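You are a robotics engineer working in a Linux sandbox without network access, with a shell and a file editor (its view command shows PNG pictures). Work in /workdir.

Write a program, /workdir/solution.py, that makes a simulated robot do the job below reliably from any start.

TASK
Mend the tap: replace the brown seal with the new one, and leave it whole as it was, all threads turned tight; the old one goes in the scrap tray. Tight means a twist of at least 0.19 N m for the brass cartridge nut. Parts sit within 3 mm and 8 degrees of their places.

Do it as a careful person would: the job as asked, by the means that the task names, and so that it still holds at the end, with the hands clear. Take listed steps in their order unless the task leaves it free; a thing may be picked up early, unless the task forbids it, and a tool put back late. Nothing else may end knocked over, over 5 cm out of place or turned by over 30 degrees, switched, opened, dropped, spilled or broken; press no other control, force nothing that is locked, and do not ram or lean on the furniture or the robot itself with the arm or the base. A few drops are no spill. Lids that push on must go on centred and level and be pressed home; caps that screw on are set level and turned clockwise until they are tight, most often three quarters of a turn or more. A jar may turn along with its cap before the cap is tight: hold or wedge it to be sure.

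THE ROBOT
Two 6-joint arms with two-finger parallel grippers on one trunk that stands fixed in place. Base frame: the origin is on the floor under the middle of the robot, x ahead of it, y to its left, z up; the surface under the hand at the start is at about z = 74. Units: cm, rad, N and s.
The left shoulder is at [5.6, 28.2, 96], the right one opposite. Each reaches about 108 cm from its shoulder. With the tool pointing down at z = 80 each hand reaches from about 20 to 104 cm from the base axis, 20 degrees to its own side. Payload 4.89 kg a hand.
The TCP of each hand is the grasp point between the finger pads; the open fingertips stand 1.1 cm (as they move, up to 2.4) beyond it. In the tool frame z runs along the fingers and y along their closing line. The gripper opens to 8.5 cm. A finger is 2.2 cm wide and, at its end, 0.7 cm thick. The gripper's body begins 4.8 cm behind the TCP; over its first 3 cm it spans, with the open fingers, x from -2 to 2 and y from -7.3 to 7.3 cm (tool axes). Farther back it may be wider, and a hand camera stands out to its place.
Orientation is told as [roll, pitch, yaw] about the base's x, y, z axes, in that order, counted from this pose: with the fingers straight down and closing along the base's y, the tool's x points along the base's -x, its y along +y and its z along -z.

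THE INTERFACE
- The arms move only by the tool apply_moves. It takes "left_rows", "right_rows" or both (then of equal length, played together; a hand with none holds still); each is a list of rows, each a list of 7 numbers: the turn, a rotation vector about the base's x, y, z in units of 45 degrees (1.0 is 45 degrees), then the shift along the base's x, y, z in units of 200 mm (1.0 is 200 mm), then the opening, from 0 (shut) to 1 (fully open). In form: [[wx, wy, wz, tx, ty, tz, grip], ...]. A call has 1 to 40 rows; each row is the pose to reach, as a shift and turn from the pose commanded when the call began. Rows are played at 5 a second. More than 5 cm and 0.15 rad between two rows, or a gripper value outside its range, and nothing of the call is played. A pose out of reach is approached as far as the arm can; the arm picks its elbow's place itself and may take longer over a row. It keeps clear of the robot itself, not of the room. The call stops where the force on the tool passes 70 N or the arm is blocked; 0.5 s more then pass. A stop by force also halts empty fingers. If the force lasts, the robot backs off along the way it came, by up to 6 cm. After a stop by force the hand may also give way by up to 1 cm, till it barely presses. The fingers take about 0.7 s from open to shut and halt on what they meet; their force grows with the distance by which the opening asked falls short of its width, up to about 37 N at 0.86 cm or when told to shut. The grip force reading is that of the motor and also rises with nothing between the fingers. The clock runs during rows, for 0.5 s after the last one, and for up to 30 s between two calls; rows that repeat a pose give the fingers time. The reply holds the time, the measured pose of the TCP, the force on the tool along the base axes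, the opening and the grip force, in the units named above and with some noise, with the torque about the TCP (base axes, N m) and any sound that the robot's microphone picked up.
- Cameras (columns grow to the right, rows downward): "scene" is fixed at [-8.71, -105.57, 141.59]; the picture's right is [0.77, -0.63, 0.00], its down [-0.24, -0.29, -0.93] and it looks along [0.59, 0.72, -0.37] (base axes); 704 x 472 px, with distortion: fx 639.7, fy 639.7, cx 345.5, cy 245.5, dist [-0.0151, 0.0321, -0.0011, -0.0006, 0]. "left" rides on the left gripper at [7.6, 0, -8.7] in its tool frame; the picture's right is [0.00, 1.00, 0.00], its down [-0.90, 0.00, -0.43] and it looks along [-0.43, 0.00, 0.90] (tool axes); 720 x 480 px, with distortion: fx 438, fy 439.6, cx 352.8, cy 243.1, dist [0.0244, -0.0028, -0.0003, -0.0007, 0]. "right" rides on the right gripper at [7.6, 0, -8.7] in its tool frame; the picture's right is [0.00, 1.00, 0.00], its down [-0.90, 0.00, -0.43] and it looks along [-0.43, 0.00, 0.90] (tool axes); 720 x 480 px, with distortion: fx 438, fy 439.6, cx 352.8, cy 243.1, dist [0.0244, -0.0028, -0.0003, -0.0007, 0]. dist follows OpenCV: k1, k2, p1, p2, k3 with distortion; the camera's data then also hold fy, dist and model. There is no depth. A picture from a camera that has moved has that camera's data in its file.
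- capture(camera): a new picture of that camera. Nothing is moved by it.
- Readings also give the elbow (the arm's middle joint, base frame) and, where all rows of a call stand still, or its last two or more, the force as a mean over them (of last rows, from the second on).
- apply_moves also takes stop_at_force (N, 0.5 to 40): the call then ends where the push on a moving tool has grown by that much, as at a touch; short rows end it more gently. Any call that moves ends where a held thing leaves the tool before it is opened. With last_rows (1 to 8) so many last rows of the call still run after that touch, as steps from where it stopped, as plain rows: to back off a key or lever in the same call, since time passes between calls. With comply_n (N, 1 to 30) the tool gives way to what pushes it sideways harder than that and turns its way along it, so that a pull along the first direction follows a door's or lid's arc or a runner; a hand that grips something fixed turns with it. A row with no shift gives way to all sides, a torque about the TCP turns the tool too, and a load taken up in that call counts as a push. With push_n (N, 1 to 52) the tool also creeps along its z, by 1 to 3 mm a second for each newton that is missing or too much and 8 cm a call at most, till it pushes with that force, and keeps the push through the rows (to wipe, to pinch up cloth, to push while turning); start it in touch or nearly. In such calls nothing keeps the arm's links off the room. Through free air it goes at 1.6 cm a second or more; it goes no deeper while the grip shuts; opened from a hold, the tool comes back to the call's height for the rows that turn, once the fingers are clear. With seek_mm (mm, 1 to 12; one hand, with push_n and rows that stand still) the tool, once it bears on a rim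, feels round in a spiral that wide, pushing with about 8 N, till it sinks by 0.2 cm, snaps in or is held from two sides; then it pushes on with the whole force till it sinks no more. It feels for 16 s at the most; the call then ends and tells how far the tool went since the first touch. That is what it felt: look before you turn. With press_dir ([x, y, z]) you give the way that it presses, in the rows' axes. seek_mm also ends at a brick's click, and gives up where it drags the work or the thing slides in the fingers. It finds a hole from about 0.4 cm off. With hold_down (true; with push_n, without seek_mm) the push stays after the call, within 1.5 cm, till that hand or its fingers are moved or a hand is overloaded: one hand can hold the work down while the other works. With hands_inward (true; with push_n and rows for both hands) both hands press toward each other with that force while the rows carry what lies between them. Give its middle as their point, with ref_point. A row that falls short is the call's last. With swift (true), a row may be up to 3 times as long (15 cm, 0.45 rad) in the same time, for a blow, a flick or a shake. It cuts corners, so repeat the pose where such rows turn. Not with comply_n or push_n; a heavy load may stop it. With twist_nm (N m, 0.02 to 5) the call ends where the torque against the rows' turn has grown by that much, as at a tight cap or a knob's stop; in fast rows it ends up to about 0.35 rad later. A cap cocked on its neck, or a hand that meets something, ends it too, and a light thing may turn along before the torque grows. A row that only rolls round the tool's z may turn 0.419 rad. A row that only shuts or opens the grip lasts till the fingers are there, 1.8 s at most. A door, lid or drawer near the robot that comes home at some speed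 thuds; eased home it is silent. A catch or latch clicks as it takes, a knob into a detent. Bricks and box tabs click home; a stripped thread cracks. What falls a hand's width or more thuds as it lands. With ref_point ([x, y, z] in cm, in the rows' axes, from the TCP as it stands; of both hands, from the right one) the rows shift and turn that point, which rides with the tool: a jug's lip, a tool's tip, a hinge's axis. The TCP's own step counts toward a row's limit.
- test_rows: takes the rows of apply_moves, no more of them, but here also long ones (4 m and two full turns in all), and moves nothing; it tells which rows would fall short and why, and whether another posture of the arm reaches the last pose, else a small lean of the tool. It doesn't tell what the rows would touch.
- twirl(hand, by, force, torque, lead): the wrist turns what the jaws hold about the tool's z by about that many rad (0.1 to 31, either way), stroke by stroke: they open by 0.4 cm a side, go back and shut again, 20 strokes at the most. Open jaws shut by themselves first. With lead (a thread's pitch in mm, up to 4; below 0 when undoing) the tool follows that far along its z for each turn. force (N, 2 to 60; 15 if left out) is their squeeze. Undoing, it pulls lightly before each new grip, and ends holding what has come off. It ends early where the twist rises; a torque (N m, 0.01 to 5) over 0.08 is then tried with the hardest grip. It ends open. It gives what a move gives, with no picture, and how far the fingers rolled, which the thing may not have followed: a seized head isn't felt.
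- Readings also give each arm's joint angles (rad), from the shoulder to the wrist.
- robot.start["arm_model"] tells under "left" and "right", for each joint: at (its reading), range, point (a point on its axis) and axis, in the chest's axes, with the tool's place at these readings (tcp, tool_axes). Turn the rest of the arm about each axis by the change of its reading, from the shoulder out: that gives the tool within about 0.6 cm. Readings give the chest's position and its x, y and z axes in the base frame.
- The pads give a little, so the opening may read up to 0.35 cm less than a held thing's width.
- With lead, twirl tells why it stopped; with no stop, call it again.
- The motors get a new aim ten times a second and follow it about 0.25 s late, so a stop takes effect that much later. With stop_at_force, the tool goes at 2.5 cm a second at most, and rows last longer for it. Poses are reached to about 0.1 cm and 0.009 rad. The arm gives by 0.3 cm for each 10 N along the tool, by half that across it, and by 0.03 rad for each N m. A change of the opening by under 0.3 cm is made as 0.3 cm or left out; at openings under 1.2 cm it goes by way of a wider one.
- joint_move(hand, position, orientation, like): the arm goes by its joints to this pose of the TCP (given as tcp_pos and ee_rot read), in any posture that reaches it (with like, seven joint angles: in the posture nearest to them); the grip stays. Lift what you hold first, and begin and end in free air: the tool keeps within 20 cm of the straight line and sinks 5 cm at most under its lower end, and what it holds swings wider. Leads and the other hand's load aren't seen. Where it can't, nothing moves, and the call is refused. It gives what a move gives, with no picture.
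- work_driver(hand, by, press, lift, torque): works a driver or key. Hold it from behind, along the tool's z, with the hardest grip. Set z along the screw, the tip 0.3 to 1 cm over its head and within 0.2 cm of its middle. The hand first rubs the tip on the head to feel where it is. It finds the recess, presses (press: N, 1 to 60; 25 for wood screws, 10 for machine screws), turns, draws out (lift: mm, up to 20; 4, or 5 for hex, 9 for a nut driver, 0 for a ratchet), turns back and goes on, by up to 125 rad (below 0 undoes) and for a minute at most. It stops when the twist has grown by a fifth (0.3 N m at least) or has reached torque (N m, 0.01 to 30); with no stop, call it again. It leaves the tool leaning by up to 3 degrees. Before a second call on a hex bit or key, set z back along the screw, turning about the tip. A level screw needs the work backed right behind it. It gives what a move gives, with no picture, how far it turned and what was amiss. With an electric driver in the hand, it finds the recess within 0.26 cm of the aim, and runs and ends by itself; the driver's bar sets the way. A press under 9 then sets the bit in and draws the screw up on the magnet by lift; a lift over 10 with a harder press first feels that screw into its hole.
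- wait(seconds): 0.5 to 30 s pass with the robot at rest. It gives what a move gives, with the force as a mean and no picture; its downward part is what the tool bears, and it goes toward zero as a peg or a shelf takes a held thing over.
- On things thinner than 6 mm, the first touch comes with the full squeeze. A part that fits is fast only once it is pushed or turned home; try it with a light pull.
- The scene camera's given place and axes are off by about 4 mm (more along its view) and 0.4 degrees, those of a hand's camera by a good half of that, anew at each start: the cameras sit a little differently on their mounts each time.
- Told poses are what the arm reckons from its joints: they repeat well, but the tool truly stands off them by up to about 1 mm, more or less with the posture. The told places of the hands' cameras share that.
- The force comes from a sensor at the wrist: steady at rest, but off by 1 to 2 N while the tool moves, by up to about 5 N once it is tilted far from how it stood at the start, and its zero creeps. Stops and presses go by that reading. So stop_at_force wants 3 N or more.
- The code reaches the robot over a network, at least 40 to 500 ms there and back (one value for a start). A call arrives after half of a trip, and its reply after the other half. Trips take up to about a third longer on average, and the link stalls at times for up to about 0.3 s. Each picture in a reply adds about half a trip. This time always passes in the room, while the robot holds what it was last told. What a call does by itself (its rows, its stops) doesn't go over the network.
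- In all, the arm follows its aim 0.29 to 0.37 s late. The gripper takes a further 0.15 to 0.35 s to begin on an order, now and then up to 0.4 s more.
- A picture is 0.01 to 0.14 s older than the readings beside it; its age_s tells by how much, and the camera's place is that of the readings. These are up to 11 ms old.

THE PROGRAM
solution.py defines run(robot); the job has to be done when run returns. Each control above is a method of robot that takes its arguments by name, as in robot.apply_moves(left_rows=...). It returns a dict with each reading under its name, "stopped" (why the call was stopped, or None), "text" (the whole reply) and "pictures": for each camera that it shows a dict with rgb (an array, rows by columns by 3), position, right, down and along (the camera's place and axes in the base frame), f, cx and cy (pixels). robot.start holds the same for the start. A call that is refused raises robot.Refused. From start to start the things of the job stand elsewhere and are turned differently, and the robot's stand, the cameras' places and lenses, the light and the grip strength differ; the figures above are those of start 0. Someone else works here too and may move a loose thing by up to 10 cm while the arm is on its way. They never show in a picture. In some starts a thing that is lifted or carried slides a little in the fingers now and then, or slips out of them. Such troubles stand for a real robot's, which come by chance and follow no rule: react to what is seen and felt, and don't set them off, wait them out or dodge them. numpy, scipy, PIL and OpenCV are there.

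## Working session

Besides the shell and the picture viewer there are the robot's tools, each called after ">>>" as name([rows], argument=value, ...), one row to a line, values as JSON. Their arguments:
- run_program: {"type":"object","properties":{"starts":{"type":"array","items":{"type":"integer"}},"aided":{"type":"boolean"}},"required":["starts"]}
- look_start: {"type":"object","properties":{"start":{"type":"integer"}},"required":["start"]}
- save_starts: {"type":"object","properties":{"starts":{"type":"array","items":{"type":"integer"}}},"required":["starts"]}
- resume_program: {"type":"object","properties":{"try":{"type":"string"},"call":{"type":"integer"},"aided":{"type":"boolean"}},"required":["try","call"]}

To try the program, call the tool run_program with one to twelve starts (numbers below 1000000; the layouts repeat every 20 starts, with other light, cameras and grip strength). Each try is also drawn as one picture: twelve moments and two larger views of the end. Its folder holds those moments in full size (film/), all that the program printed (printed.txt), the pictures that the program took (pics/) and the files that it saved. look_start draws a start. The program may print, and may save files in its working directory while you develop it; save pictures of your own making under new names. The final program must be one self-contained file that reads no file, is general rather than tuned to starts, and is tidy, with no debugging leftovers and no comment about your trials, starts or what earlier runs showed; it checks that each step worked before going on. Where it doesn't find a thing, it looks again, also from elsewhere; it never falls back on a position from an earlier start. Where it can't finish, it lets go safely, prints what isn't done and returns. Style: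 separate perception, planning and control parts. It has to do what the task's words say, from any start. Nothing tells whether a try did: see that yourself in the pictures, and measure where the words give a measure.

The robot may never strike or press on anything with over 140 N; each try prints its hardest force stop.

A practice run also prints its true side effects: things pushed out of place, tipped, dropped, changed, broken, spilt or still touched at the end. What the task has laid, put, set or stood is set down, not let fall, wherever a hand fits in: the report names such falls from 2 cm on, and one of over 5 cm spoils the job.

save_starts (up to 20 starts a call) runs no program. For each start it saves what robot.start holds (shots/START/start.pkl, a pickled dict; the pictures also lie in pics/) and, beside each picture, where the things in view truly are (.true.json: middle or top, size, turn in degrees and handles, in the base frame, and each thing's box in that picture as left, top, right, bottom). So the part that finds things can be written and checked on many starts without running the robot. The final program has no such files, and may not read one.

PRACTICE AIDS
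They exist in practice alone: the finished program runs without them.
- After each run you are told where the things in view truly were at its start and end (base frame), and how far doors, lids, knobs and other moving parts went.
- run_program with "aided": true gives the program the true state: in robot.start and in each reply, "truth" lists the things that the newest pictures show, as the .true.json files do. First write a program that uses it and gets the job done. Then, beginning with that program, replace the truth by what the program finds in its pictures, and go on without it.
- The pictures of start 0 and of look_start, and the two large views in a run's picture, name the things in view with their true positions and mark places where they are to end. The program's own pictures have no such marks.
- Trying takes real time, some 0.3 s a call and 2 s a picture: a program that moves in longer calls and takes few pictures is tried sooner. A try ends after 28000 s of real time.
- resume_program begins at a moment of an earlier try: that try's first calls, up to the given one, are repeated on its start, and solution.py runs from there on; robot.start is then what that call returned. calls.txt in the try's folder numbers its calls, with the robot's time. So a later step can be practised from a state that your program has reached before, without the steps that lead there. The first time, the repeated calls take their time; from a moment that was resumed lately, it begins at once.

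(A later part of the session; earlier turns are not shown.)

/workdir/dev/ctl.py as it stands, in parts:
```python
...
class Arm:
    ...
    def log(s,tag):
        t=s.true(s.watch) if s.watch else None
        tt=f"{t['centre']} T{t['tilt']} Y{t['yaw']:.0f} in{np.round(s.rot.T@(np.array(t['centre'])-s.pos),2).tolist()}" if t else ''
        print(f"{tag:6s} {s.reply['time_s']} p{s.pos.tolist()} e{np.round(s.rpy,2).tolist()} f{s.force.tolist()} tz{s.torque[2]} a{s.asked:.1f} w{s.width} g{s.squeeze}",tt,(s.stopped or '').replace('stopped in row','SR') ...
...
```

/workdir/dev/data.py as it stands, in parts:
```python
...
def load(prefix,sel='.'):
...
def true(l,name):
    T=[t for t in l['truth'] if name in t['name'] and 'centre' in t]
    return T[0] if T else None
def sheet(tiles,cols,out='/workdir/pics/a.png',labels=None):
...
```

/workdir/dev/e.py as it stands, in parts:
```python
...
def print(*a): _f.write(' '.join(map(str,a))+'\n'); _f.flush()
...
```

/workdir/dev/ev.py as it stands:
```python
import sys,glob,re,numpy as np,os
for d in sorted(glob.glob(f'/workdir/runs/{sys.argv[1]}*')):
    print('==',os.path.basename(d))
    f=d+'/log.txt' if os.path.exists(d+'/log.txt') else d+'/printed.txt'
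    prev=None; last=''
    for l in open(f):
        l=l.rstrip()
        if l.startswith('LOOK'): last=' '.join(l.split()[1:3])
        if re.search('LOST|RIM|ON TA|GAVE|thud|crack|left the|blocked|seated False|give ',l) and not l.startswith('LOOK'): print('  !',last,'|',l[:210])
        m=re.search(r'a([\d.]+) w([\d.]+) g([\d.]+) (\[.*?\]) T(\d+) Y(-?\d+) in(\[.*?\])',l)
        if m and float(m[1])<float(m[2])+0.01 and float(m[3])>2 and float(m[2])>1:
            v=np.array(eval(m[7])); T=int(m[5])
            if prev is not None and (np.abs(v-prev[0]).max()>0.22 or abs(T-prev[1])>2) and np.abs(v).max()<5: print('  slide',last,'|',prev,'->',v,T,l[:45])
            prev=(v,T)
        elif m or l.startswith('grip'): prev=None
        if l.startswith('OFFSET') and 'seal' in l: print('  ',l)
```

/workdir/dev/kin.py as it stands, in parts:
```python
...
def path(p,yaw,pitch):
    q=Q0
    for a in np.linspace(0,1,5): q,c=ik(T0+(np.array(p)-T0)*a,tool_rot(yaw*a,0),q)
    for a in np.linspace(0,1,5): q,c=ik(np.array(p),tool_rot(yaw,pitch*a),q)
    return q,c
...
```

>>> run_program(starts=[221,1029,625,1837], aided=true)

```text
start 221: the program ran to its end; ended at 658 s after 394 calls; force stops 0; side effects: none; picture: runs/037_start221/film.png
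truly, at the start (base frame, cm): new seal middle [65.6, -23.4, 75.7], turned -105.0 degrees; chrome spout middle [65.0, -2.4, 81.0], turned -140.0 degrees; white bearing ring middle [68.0, -6.0, 83.2], turned -90.0 degrees; chrome dome middle [68.0, -6.0, 85.4], turned -90.0 degrees; tap lever middle [64.7, -6.0, 88.7], turned -90.0 degrees; brown seal middle [68.0, -6.0, 79.0], turned -90.0 degrees; scrap tray top [71.0, 24.0, 74.4], turned -90.0 degrees; seal rest middle [65.6, -23.4, 74.7], turned -105.0 degrees
truly, at the end (base frame, cm): new seal middle [68.0, -6.0, 79.0], turned -91.0 degrees; chrome spout middle [65.1, -2.4, 81.0], turned -141.0 degrees; chrome dome middle [67.9, -6.0, 85.3], turned -90.0 degrees; tap lever middle [64.7, -6.0, 88.7], turned -89.0 degrees; brown seal middle [71.1, 23.1, 74.7], turned -90.0 degrees; scrap tray top [71.0, 24.0, 74.4], turned -90.0 degrees; seal rest middle [65.7, -23.3, 74.7], turned -105.0 degrees; scrap tray middle [71.0, 24.0, 75.2], turned -90.0 degrees; flow meter middle [61.2, 57.5, 79.3], turned -90.0 degrees; tap leaflet middle [91.6, -39.4, 87.3], turned -97.0 degrees; flow meter middle [61.2, 50.9, 79.3], turned -90.0 degrees

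start 1029: the program ran to its end; ended at 658 s after 387 calls; force stops 0; side effects: none; picture: runs/037_start1029/film.png
truly, at the start (base frame, cm): new seal middle [66.4, -29.7, 75.7], turned -87.0 degrees; chrome spout middle [60.0, 2.6, 81.0], turned -140.0 degrees; white bearing ring middle [63.0, -1.0, 83.2], turned -90.0 degrees; chrome dome middle [63.0, -1.0, 85.4], turned -90.0 degrees; tap lever middle [59.7, -1.0, 88.7], turned -90.0 degrees; brown seal middle [63.0, -1.0, 79.0], turned -90.0 degrees; scrap tray top [66.0, 29.0, 74.4], turned -90.0 degrees; tap leaflet middle [82.7, -25.7, 87.3], turned -93.0 degrees; seal rest middle [66.4, -29.7, 74.7], turned -87.0 degrees; scrap tray middle [66.0, 29.0, 75.2], turned -90.0 degrees
truly, at the end (base frame, cm): new seal middle [63.0, -1.0, 79.0], turned -92.0 degrees; chrome spout middle [60.1, 2.6, 81.0], turned -141.0 degrees; white bearing ring middle [63.0, -1.0, 83.2], turned -91.0 degrees; chrome dome middle [63.1, -1.0, 85.4], turned -90.0 degrees; tap lever middle [59.7, -1.0, 88.7], turned -90.0 degrees; brown seal middle [66.0, 28.1, 74.7], turned -90.0 degrees; scrap tray top [66.0, 29.0, 74.4], turned -90.0 degrees; tap leaflet middle [82.7, -25.7, 87.3], turned -93.0 degrees; seal rest middle [66.3, -29.6, 74.7], turned -87.0 degrees; scrap tray middle [66.0, 29.0, 75.2], turned -90.0 degrees; flow meter middle [56.2, 55.9, 79.3], turned -90.0 degrees; flow meter middle [56.2, 62.5, 79.3], turned -90.0 degrees; flow meter middle [56.2, 69.1, 79.3], turned -90.0 degrees; brass air vent middle [62.6, 55.9, 79.1], turned -90.0 degrees; brass air vent middle [62.6, 62.5, 79.1], turned -90.0 degrees; flow meter middle [62.6, 69.1, 79.3], turned -90.0 degrees

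start 625: the program ran to its end; ended at 605 s after 378 calls; force stops 0; side effects: none; picture: runs/037_start625/film.png
truly, at the start (base frame, cm): new seal middle [57.0, -24.3, 75.7], turned -86.0 degrees; chrome spout middle [65.0, -2.4, 81.0], turned -140.0 degrees; white bearing ring middle [68.0, -6.0, 83.2], turned -90.0 degrees; chrome dome middle [68.0, -6.0, 85.4], turned -90.0 degrees; tap lever middle [64.7, -6.0, 88.7], turned -90.0 degrees; brown seal middle [68.0, -6.0, 79.0], turned -90.0 degrees; scrap tray top [71.0, 24.0, 74.4], turned -90.0 degrees; scrap tray middle [71.0, 24.0, 75.2], turned -90.0 degrees; seal rest middle [57.0, -24.3, 74.7], turned -86.0 degrees
truly, at the end (base frame, cm): new seal middle [68.0, -6.1, 79.0], turned -92.0 degrees; chrome spout middle [65.1, -2.4, 81.0], turned -141.0 degrees; chrome dome middle [68.0, -6.1, 85.3], turned -90.0 degrees; tap lever middle [64.7, -6.0, 88.7], turned -89.0 degrees; brown seal middle [71.0, 23.1, 74.7], turned -90.0 degrees; scrap tray top [71.0, 24.0, 74.4], turned -90.0 degrees; seal rest middle [57.0, -24.3, 74.7], turned -86.0 degrees; tap leaflet middle [87.3, -31.6, 87.3], turned -101.0 degrees; scrap tray middle [71.0, 24.0, 75.2], turned -90.0 degrees; flow meter middle [61.2, 57.5, 79.3], turned -90.0 degrees; flow meter middle [61.2, 64.1, 79.3], turned -90.0 degrees; flow meter middle [61.2, 50.9, 79.3], turned -90.0 degrees

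start 1837: the program ran to its end; ended at 629 s after 425 calls; force stops 0; side effects: none; picture: runs/037_start1837/film.png
truly, at the start (base frame, cm): new seal middle [64.9, -31.3, 75.7], turned -122.0 degrees; chrome spout middle [65.0, 2.6, 81.0], turned -140.0 degrees; white bearing ring middle [68.0, -1.0, 83.2], turned -90.0 degrees; chrome dome middle [68.0, -1.0, 85.4], turned -90.0 degrees; tap lever middle [64.7, -1.0, 88.7], turned -90.0 degrees; brown seal middle [68.0, -1.0, 79.0], turned -90.0 degrees; scrap tray top [71.0, 29.0, 74.4], turned -90.0 degrees; seal rest middle [64.9, -31.3, 74.7], turned -122.0 degrees
truly, at the end (base frame, cm): new seal middle [68.0, -1.1, 79.0], turned -89.0 degrees; chrome spout middle [65.1, 2.5, 81.0], turned -141.0 degrees; white bearing ring middle [68.0, -1.0, 83.2], turned -92.0 degrees; chrome dome middle [68.1, -1.0, 85.3], turned -97.0 degrees; tap lever middle [64.7, -1.0, 88.7], turned -90.0 degrees; brown seal middle [71.0, 28.1, 74.7], turned -90.0 degrees; scrap tray top [71.0, 29.0, 74.4], turned -90.0 degrees; tap leaflet middle [89.0, -25.7, 87.3], turned -81.0 degrees; scrap tray middle [71.0, 29.0, 75.2], turned -90.0 degrees; seal rest middle [64.8, -31.2, 74.7], turned -122.0 degrees
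```

```bash
cd /workdir; python dev/ev.py 037; grep -h FOUND runs/037*/log.txt | grep -v " 8[0-9]\.[0-9]\]"; cat > dev/t.py <<'E'
import sys,os,pickle,json; sys.path.insert(0,'dev')
from data import *
import cv2
tiles=[];labels=[]
for l in load(sys.argv[1],sys.argv[2]):
    rgb=l['pic']['rgb']
    L=np.log(cv2.GaussianBlur(rgb.astype('f4'),(0,0),1.2)+4); a=L[...,0]-L[...,2]
    f=lambda x:cv2.resize(np.ascontiguousarray(x[::-1,::-1]),(300,200),interpolation=cv2.INTER_AREA)
    tiles+=[f(rgb),f((a+0.3)*200)]; labels+=[l['name'][4:],'']
sheet(tiles,6,labels=labels)
E
python dev/t.py '037_start1029' 'std|seal (high|near|popped)|tray after'
```

```text
== 037_start1029
  ! old seal |        292.1 p[63.03, -0.08, 92.4] e[-0.0, 0.9, 1.57] f[-0.3, 0.5, -0.7] tz0.03 a3.2 w3.36 g3.8 [63.0, -1.2, 91.3] T0 Y-90 in[-0.17, 0.03, 1.56] SR 3 (left hand): the held thing left the tool; th
  slide old seal | (array([ 0.66, -0.04,  0.67]), 0) -> [-0.17  0.03  1.56] 0        292.1 p[63.03, -0.08, 92.4] e[-0.0, 0.
  slide old seal | (array([-0.39,  0.01,  1.73]), 0) -> [-0.44 -0.01  1.7 ] 12        296.9 p[65.99, 29.86, 94.18] e[0.0, 0.
   OFFSET seal [ 0.02 -0.12]
  ! spout over | give   394.6 p[59.78, 2.88, 86.42] e[0.0, 0.0, -0.87] f[1.3, -1.0, -2.1] tz-0.01 a0.0 w2.55 g36.7 [60.0, 2.6, 84.8] T1 Y-140 in[-0.36, -0.01, 1.62]
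== 037_start1837
  slide lever gripped | (array([3.33, 0.05, 1.27]), 0) -> [3.45 0.03 2.08] 7        29.8 p[68.05, -1.02, 91.97] e[0.0, 0.0
  slide old seal | (array([0.62, 0.02, 0.68]), 1) -> [ 0.26 -0.08  1.1 ] 1        259.2 p[68.02, -0.08, 92.38] e[0.0, 0.
  slide old seal | (array([ 0.23, -0.05,  1.12]), 1) -> [0.27 0.04 1.14] 11        263.4 p[71.04, 29.84, 94.1] e[-0.0, 0.
  slide seal over | (array([-0.25, -0.05,  1.59]), 0) -> [-0.27 -0.04  1.34] 0        307.6 p[68.04, -1.98, 89.15] e[0.0, 0.
   OFFSET seal [ 0.   -0.08]
  ! dome gripped |        522.0 p[53.92, 26.0, 94.89] e[0.01, 0.0, -0.01] f[0.0, -0.1, 0.6] tz0.0 a0.0 w4.48 g0.0 [53.9, 26.0, 75.9] T0 Y-96 in[-0.06, -0.21, 18.99] SR 7  held thing left the tool; the commanded pose heard: thud
  ! dome gripped | LOST dome
  slide dome gripped | (array([0.09, 0.05, 1.24]), 0) -> [ 0.02 -0.03  1.79] 1        542.9 p[53.93, 26.02, 94.99] e[0.0, 0.
  ! dome over | RIM
  ! dome over | RIM
  ! dome over | RIM
  ! dome over | RIM
  ! dome over | RIM
  ! dome over | RIM
  ! dome over | RIM
  ! dome over | RIM
  ! dome over | RIM
  ! dome over | RIM
== 037_start221
  ! old seal |        288.1 p[68.03, -5.08, 92.38] e[-0.0, 0.9, 1.57] f[1.8, 1.8, 0.0] tz-0.19 a3.2 w3.36 g3.0 [68.0, -6.2, 91.6] T1 Y-90 in[0.09, 0.04, 1.36] SR 3 (left hand): the held thing left the tool; th
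  slide old seal | (array([0.6 , 0.  , 0.67]), 0) -> [0.09 0.04 1.36] 1        288.1 p[68.03, -5.08, 92.38] e[-0.0, 0
  slide old seal | (array([ 0.08, -0.01,  1.35]), 1) -> [0.06 0.02 1.3 ] 12        292.7 p[70.92, 24.88, 94.16] e[0.0, 0.
  slide seal over | (array([-0.24,  0.06,  1.63]), 0) -> [-0.27  0.03  1.38] 0        341.6 p[67.96, -7.01, 89.07] e[0.01, 0
   OFFSET seal [ 0.07 -0.1 ]
  ! spout over | give   386.5 p[64.68, -2.21, 86.45] e[0.0, 0.0, -0.87] f[0.5, -0.8, -1.8] tz0.0 a0.0 w2.55 g30.9 [65.0, -2.4, 85.0] T1 Y-140 in[-0.36, 0.12, 1.45]
  ! lever gripped | LOST lever
== 037_start625
  slide spout lifted | (array([-0.39,  0.07,  1.55]), 1) -> [-0.38 -0.02  1.84] 4        236.7 p[52.77, 8.7, 79.74] e[0.0, 0.0,
  slide old seal | (array([0.69, 0.01, 0.62]), 0) -> [0.14 0.05 1.35] 1        270.5 p[68.05, -5.06, 92.43] e[-0.0, 0
  slide old seal | (array([0.14, 0.05, 1.33]), 1) -> [0.09 0.03 1.33] 12        274.9 p[71.03, 24.73, 94.16] e[0.0, 0.
  slide seal over | (array([-0.24, -0.01,  1.62]), 0) -> [-0.28 -0.02  1.38] 1        321.3 p[68.02, -7.01, 89.07] e[-0.0, 0
   OFFSET seal [-0.01 -0.16]
FOUND spout [48.0, 13.5, 75.7] 1 -140.0
FOUND bearing [49.9, -2.0, 74.3] 0 -90.0
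FOUND nut [37.9, 11.0, 75.5] 0 -37.0
FOUND dome [49.0, 26.0, 75.8] 0 -90.0
FOUND lever [35.8, -3.1, 75.3] 0 -90.0
FOUND spout [53.1, 13.5, 75.7] 1 -140.0
FOUND bearing [55.0, -2.0, 74.3] 0 -91.0
FOUND nut [43.0, 11.0, 75.5] 0 -36.0
FOUND dome [54.0, 26.0, 75.8] 0 -91.0
FOUND dome [53.9, 26.0, 75.8] 0 -96.0
FOUND lever [40.7, -2.9, 75.3] 0 -90.0
FOUND spout [53.1, 8.6, 75.7] 1 -141.0
FOUND bearing [55.0, -7.0, 74.3] 0 -90.0
FOUND nut [43.1, 6.0, 75.5] 0 -36.0
FOUND dome [53.9, 21.1, 75.8] 0 -90.0
FOUND lever [34.2, -6.6, 75.3] 0 -96.0
FOUND lever [31.0, -6.2, 75.3] 0 -96.0
FOUND spout [52.9, 8.6, 75.7] 1 -140.0
FOUND bearing [55.0, -7.0, 74.3] 0 -93.0
FOUND nut [43.1, 6.0, 75.5] 0 -36.0
FOUND dome [54.0, 21.0, 75.8] 0 -90.0
FOUND lever [40.8, -8.0, 75.3] 0 -90.0
(1200, 1800, 3)
```

View /workdir/pics/a.png

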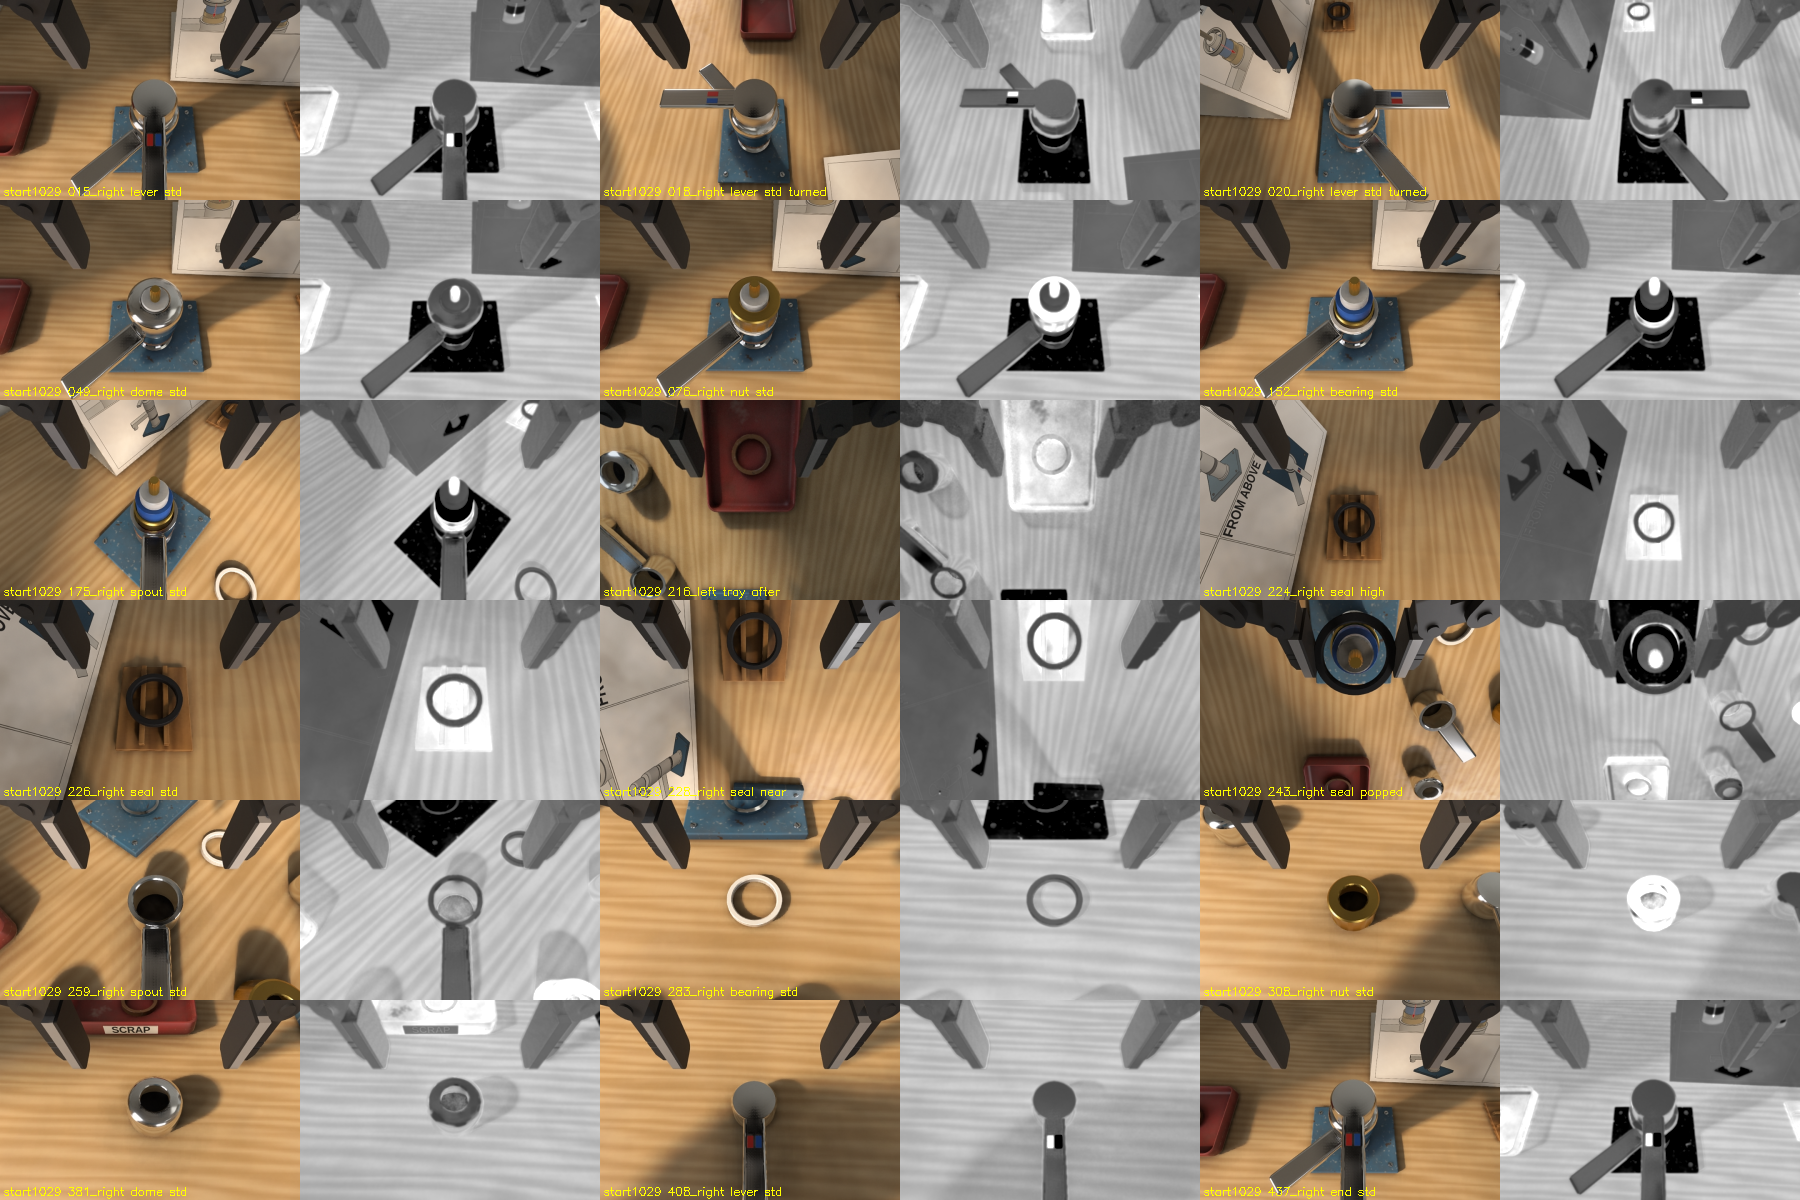

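```bash
cd /workdir; cat > dev/t.py <<'E'
import sys,os,pickle,json; sys.path.insert(0,'dev')
from data import *
import cv2, collections
def proj(c,P):
    d=P-np.array(c['position']); x=d@np.array(c['right']); y=d@np.array(c['down']); z=d@np.array(c['along'])
    x=x/z;y=y/z
    k1,k2,p1,p2,k3=c['dist']; r2=x*x+y*y; s=1+k1*r2+k2*r2*r2
    return c['f']*x*s+c['cx'],c['fy']*y*s+c['cy']
S=collections.defaultdict(list)
def ring(c,r,z,n=40):
    a=np.arange(n)*2*np.pi/n; return np.c_[c[0]+r*np.cos(a),c[1]+r*np.sin(a),np.full(n,z)]
for pre in('027','037','023'):
  for l in load(pre,'std|search|parked|survey|seal high|seal near|tray after|popped'):
    rgb=l['pic']['rgb']
    L=np.log(cv2.GaussianBlur(rgb.astype('f4'),(0,0),1.)+4); a=L[...,0]-L[...,2]; b=L[...,1]-(L[...,0]+L[...,2])/2; v=L.mean(2)
    g=(np.abs(b-0.04)<0.08)&(a>-0.3); w=np.percentile(a[g],70); g&=np.abs(a-w)<0.15
    A,B,V=a-np.median(a[g]),b-np.median(b[g]),v-np.median(v[g])
    S['wood'].append([np.median(a[g]),np.median(b[g]),g.mean()])
    def add(k,P):
        u,vv=proj(l['pic'],P); m=(u>0)&(u<719)&(vv>0)&(vv<(300 if 'tray a' not in l['tag'] and 'popped' not in l['tag'] else 400))
        if m.mean()>0.7: i=(vv[m].round().astype(int),u[m].round().astype(int)); S[k].append([np.median(A[i]),np.median(B[i]),np.median(V[i])])
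    for t in l['truth']:
        if 'centre' not in t or t['tilt']>5: continue
        c=t['centre']; n=t['name']; top=t['foot_top_z'][1]; tab=c[2]<78
        d=np.array([np.cos(np.radians(t['yaw']-90)),np.sin(np.radians(t['yaw']-90))])
        if n=='tap lever':
            add('hub',ring(c[:2]-3.3*d,1.3,top))
        if n=='chrome dome' and tab: add('dome face',ring(c,1.9,top)); add('dome hole',ring(c,0.6,top))
        if 'nut' in n and tab: add('nut face',ring(c,1.9,top)); add('nut hole',ring(c,0.6,top))
        if 'bearing' in n and tab: add('white',ring(c,2.4,top-0.2)); add('white hole',ring(c,1.,top))
        if 'spout' in n and tab: add('sleeve',ring(c[:2]-4.65*d,2.4,top-0.1)); add('sleeve hole',ring(c[:2]-4.65*d,1.2,top)); add('spout arm',ring(c[:2]+2*d,0.8,top-0.2))
        if n=='new seal' and tab: add('new',ring(c,2.42,c[2])); add('rest',ring(c,3.1,74.8))
        if n=='new seal' and 'popped' in l['tag']: add('new held',ring(c,2.42,c[2]))
        if n=='brown seal' and tab: add('old',ring(c,2.42,c[2]))
        if n=='scrap tray': add('tray',ring(c,3.8,74.4)); add('plate',ring([c[0]-3,c[1]-30],4.9,75.2))
for k,x in S.items():
    x=np.array(x); print(f'{k:12s} {len(x):4d}',*[str(np.percentile(x[:,i],[0,5,50,95,100]).round(2).tolist()).ljust(38) for i in range(3)])
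E
python dev/t.py
```

```text
wood          361 [0.27, 0.3, 0.49, 0.64, 0.67]          [0.03, 0.03, 0.05, 0.07, 0.08]         [0.4, 0.58, 0.68, 0.81, 0.87]         
new            64 [-0.53, -0.51, -0.44, -0.07, 0.04]     [-0.1, -0.09, -0.08, -0.05, -0.04]     [-1.38, -1.31, -1.12, -0.6, -0.57]    
rest           64 [0.13, 0.16, 0.22, 0.35, 0.37]         [-0.02, -0.01, -0.0, 0.02, 0.02]       [-0.95, -0.86, -0.71, -0.03, 0.03]    
hub           121 [-0.63, -0.55, -0.44, -0.36, -0.31]    [-0.06, -0.06, -0.04, -0.03, -0.03]    [-0.84, -0.48, 0.06, 0.38, 0.91]      
tray           26 [0.08, 0.09, 0.25, 0.38, 0.42]         [-0.41, -0.4, -0.35, -0.3, -0.3]       [-0.98, -0.96, -0.63, -0.46, -0.33]   
plate         121 [-1.01, -0.96, -0.89, -0.45, -0.42]    [-0.04, -0.04, -0.03, -0.02, -0.01]    [-0.61, -0.53, -0.42, -0.01, 0.06]    
dome face      96 [-0.58, -0.54, -0.42, -0.38, -0.36]    [-0.06, -0.06, -0.05, -0.04, -0.03]    [-0.47, -0.34, 0.04, 0.27, 0.32]      
dome hole      99 [-0.42, -0.32, -0.12, 0.07, 0.1]       [-0.1, -0.07, -0.02, 0.02, 0.04]       [-2.91, -2.73, -1.62, -0.48, -0.42]   
nut face       77 [0.28, 0.35, 0.54, 0.62, 0.64]         [0.15, 0.17, 0.22, 0.26, 0.27]         [-1.02, -0.99, -0.46, 0.24, 0.44]     
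nut hole       78 [0.01, 0.11, 0.33, 1.41, 1.49]         [-0.05, -0.02, 0.07, 0.44, 0.46]       [-2.83, -2.61, -1.92, -1.35, -1.13]   
white          57 [-0.51, -0.5, -0.45, -0.2, -0.1]       [-0.07, -0.06, -0.05, -0.03, -0.02]    [-0.31, -0.26, 0.44, 0.62, 0.8]       
white hole     62 [-0.15, -0.08, 0.0, 0.04, 0.06]        [-0.04, -0.02, 0.0, 0.01, 0.01]        [-0.72, -0.27, -0.11, 0.12, 0.38]     
sleeve hole    38 [-0.11, -0.09, 0.01, 0.05, 0.08]       [-0.02, -0.01, 0.01, 0.02, 0.03]       [-1.73, -1.48, -0.9, -0.49, -0.47]    
spout arm      40 [-0.64, -0.58, -0.42, -0.37, -0.33]    [-0.07, -0.06, -0.05, -0.04, -0.04]    [-0.79, -0.77, -0.44, 0.68, 0.74]     
old            24 [0.06, 0.07, 0.19, 0.52, 0.56]         [-0.27, -0.24, -0.09, -0.07, -0.06]    [-1.77, -1.7, -0.58, -0.42, -0.42]    
new held       11 [-0.55, -0.55, -0.49, -0.43, -0.42]    [-0.08, -0.08, -0.07, -0.05, -0.04]    [-1.75, -1.72, -1.52, -1.18, -1.12]   
sleeve         26 [-0.53, -0.52, -0.4, -0.11, -0.03]     [-0.06, -0.05, -0.04, -0.03, 0.01]     [-0.46, -0.38, -0.12, 0.3, 0.37]      
```

```bash
cd /workdir; cat > dev/t.py <<'E'
import sys,os,pickle,json; sys.path.insert(0,'dev')
from data import *
import cv2, collections
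def proj(c,P):
    d=P-np.array(c['position']); x=d@np.array(c['right']); y=d@np.array(c['down']); z=d@np.array(c['along'])
    x=x/z;y=y/z
    k1,k2,p1,p2,k3=c['dist']; r2=x*x+y*y; s=1+k1*r2+k2*r2*r2
    return c['f']*x*s+c['cx'],c['fy']*y*s+c['cy']
tiles=[];labels=[]
for l in load(sys.argv[1],sys.argv[2]):
    n=l['tag'].split()[0].replace('seal','new seal').replace('end','lever'); t=true(l,n)
    rgb=l['pic']['rgb']
    L=np.log(cv2.GaussianBlur(rgb.astype('f4'),(0,0),1.)+4); a=L[...,0]-L[...,2]; b=L[...,1]-(L[...,0]+L[...,2])/2; v=L.mean(2)
    g=(np.abs(b-0.04)<0.08)&(a>-0.3); w=np.percentile(a[g],70); g&=np.abs(a-w)<0.15
    A=a-np.median(a[g])
    az=np.radians(t['yaw']-90); d=np.array([np.cos(az),np.sin(az)]); e=np.array([-d[1],d[0]])
    c=np.array(t['centre'][:2])-{'lever':3.3,'spout':4.65}.get(n,0)*d
    z=t['foot_top_z'][1]-{'bearing':0.3,'new seal':0.35,'spout':0.1}.get(n,0)
    X,Y=np.meshgrid(np.arange(-4,10,0.04),np.arange(-4,4,0.04),indexing='ij')
    P=np.dstack([c[0]+X*d[0]+Y*e[0],c[1]+X*d[1]+Y*e[1],X*0+z]); u,vv=proj(l['pic'],P)
    for im in (rgb,np.clip((A+0.9)*150,0,255)):
        o=cv2.remap(im,u.astype('f4'),vv.astype('f4'),cv2.INTER_LINEAR)
        if o.ndim==2: o=np.dstack([o]*3)
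        o=o.astype('u1'); o[::25,::25]=(0,255,0)
        tiles.append(o); labels.append(l['name'][9:])
sheet(tiles,9,labels=labels)
E
python dev/t.py '037_start(221|625)' x; sed -i 's/for d in sorted(glob.glob(f.\/workdir\/runs\/{prefix}\*.)):/for d in sorted(d for d in glob.glob("\/workdir\/runs\/*") if re.match(prefix,os.path.basename(d))):/' dev/data.py; python dev/t.py '037_start(221|625)' '(lever|spout|seal) std$|[34].. *_right (dome|nut|bearing) std'; python -c "
import pickle
s=pickle.load(open('/workdir/shots/0/start.pkl','rb'))
for j in s['arm_model']['right']['joints'] if isinstance(s['arm_model']['right'],dict) and 'joints' in s['arm_model']['right'] else [s['arm_model']['right']]: print(j)"
```

```text
(1400, 1800, 3)
{'at': [0.26913, 0.10629, 0.0, 1.54357, 1.64846, 1.57062, 0.26913], 'range': [[-2.96706, 2.96706], [-1.65806, 1.95477], [0.0, 0.0], [0.03491, 2.86234], [-1.15192, 4.76475], [-2.96706, 2.96706], [-3.05433, 3.05433]], 'point': [[6.0, -42.0, 0.0], [2.33, -28.7, 0.0], [2.33, -28.7, 0.0], [10.16, -40.13, 42.26], [47.83, -29.74, 39.16], [44.46, -17.49, 39.16], [54.09, -14.84, 29.15]], 'axis': [[0.0, 0.0, 1.0], [-0.2658, 0.964, 0.0], [0.0, 0.0, 0.0], [-0.2658, 0.964, 0.0], [0.2658, -0.964, 0.0], [-0.964, -0.2658, 0.0014], [-0.0014, -0.0002, -1.0]], 'slides': [False, False, False, False, False, False, False], 'tcp': [54.07, -14.84, 14.94], 'tool_axes': [[-1.0, 0.0001, 0.0014], [0.0001, 1.0, -0.0002], [-0.0014, -0.0002, -1.0]]}Traceback (most recent call last):
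  File "/workdir/dev/t.py", line 26, in <module>
    sheet(tiles,9,labels=labels)
    ~~~~~^^^^^^^^^^^^^^^^^^^^^^^
  File "/workdir/dev/data.py", line 17, in sheet
    h=max(t.shape[0] for t in tiles); w=max(t.shape[1] for t in tiles)
ValueError: max() iterable argument is empty
```

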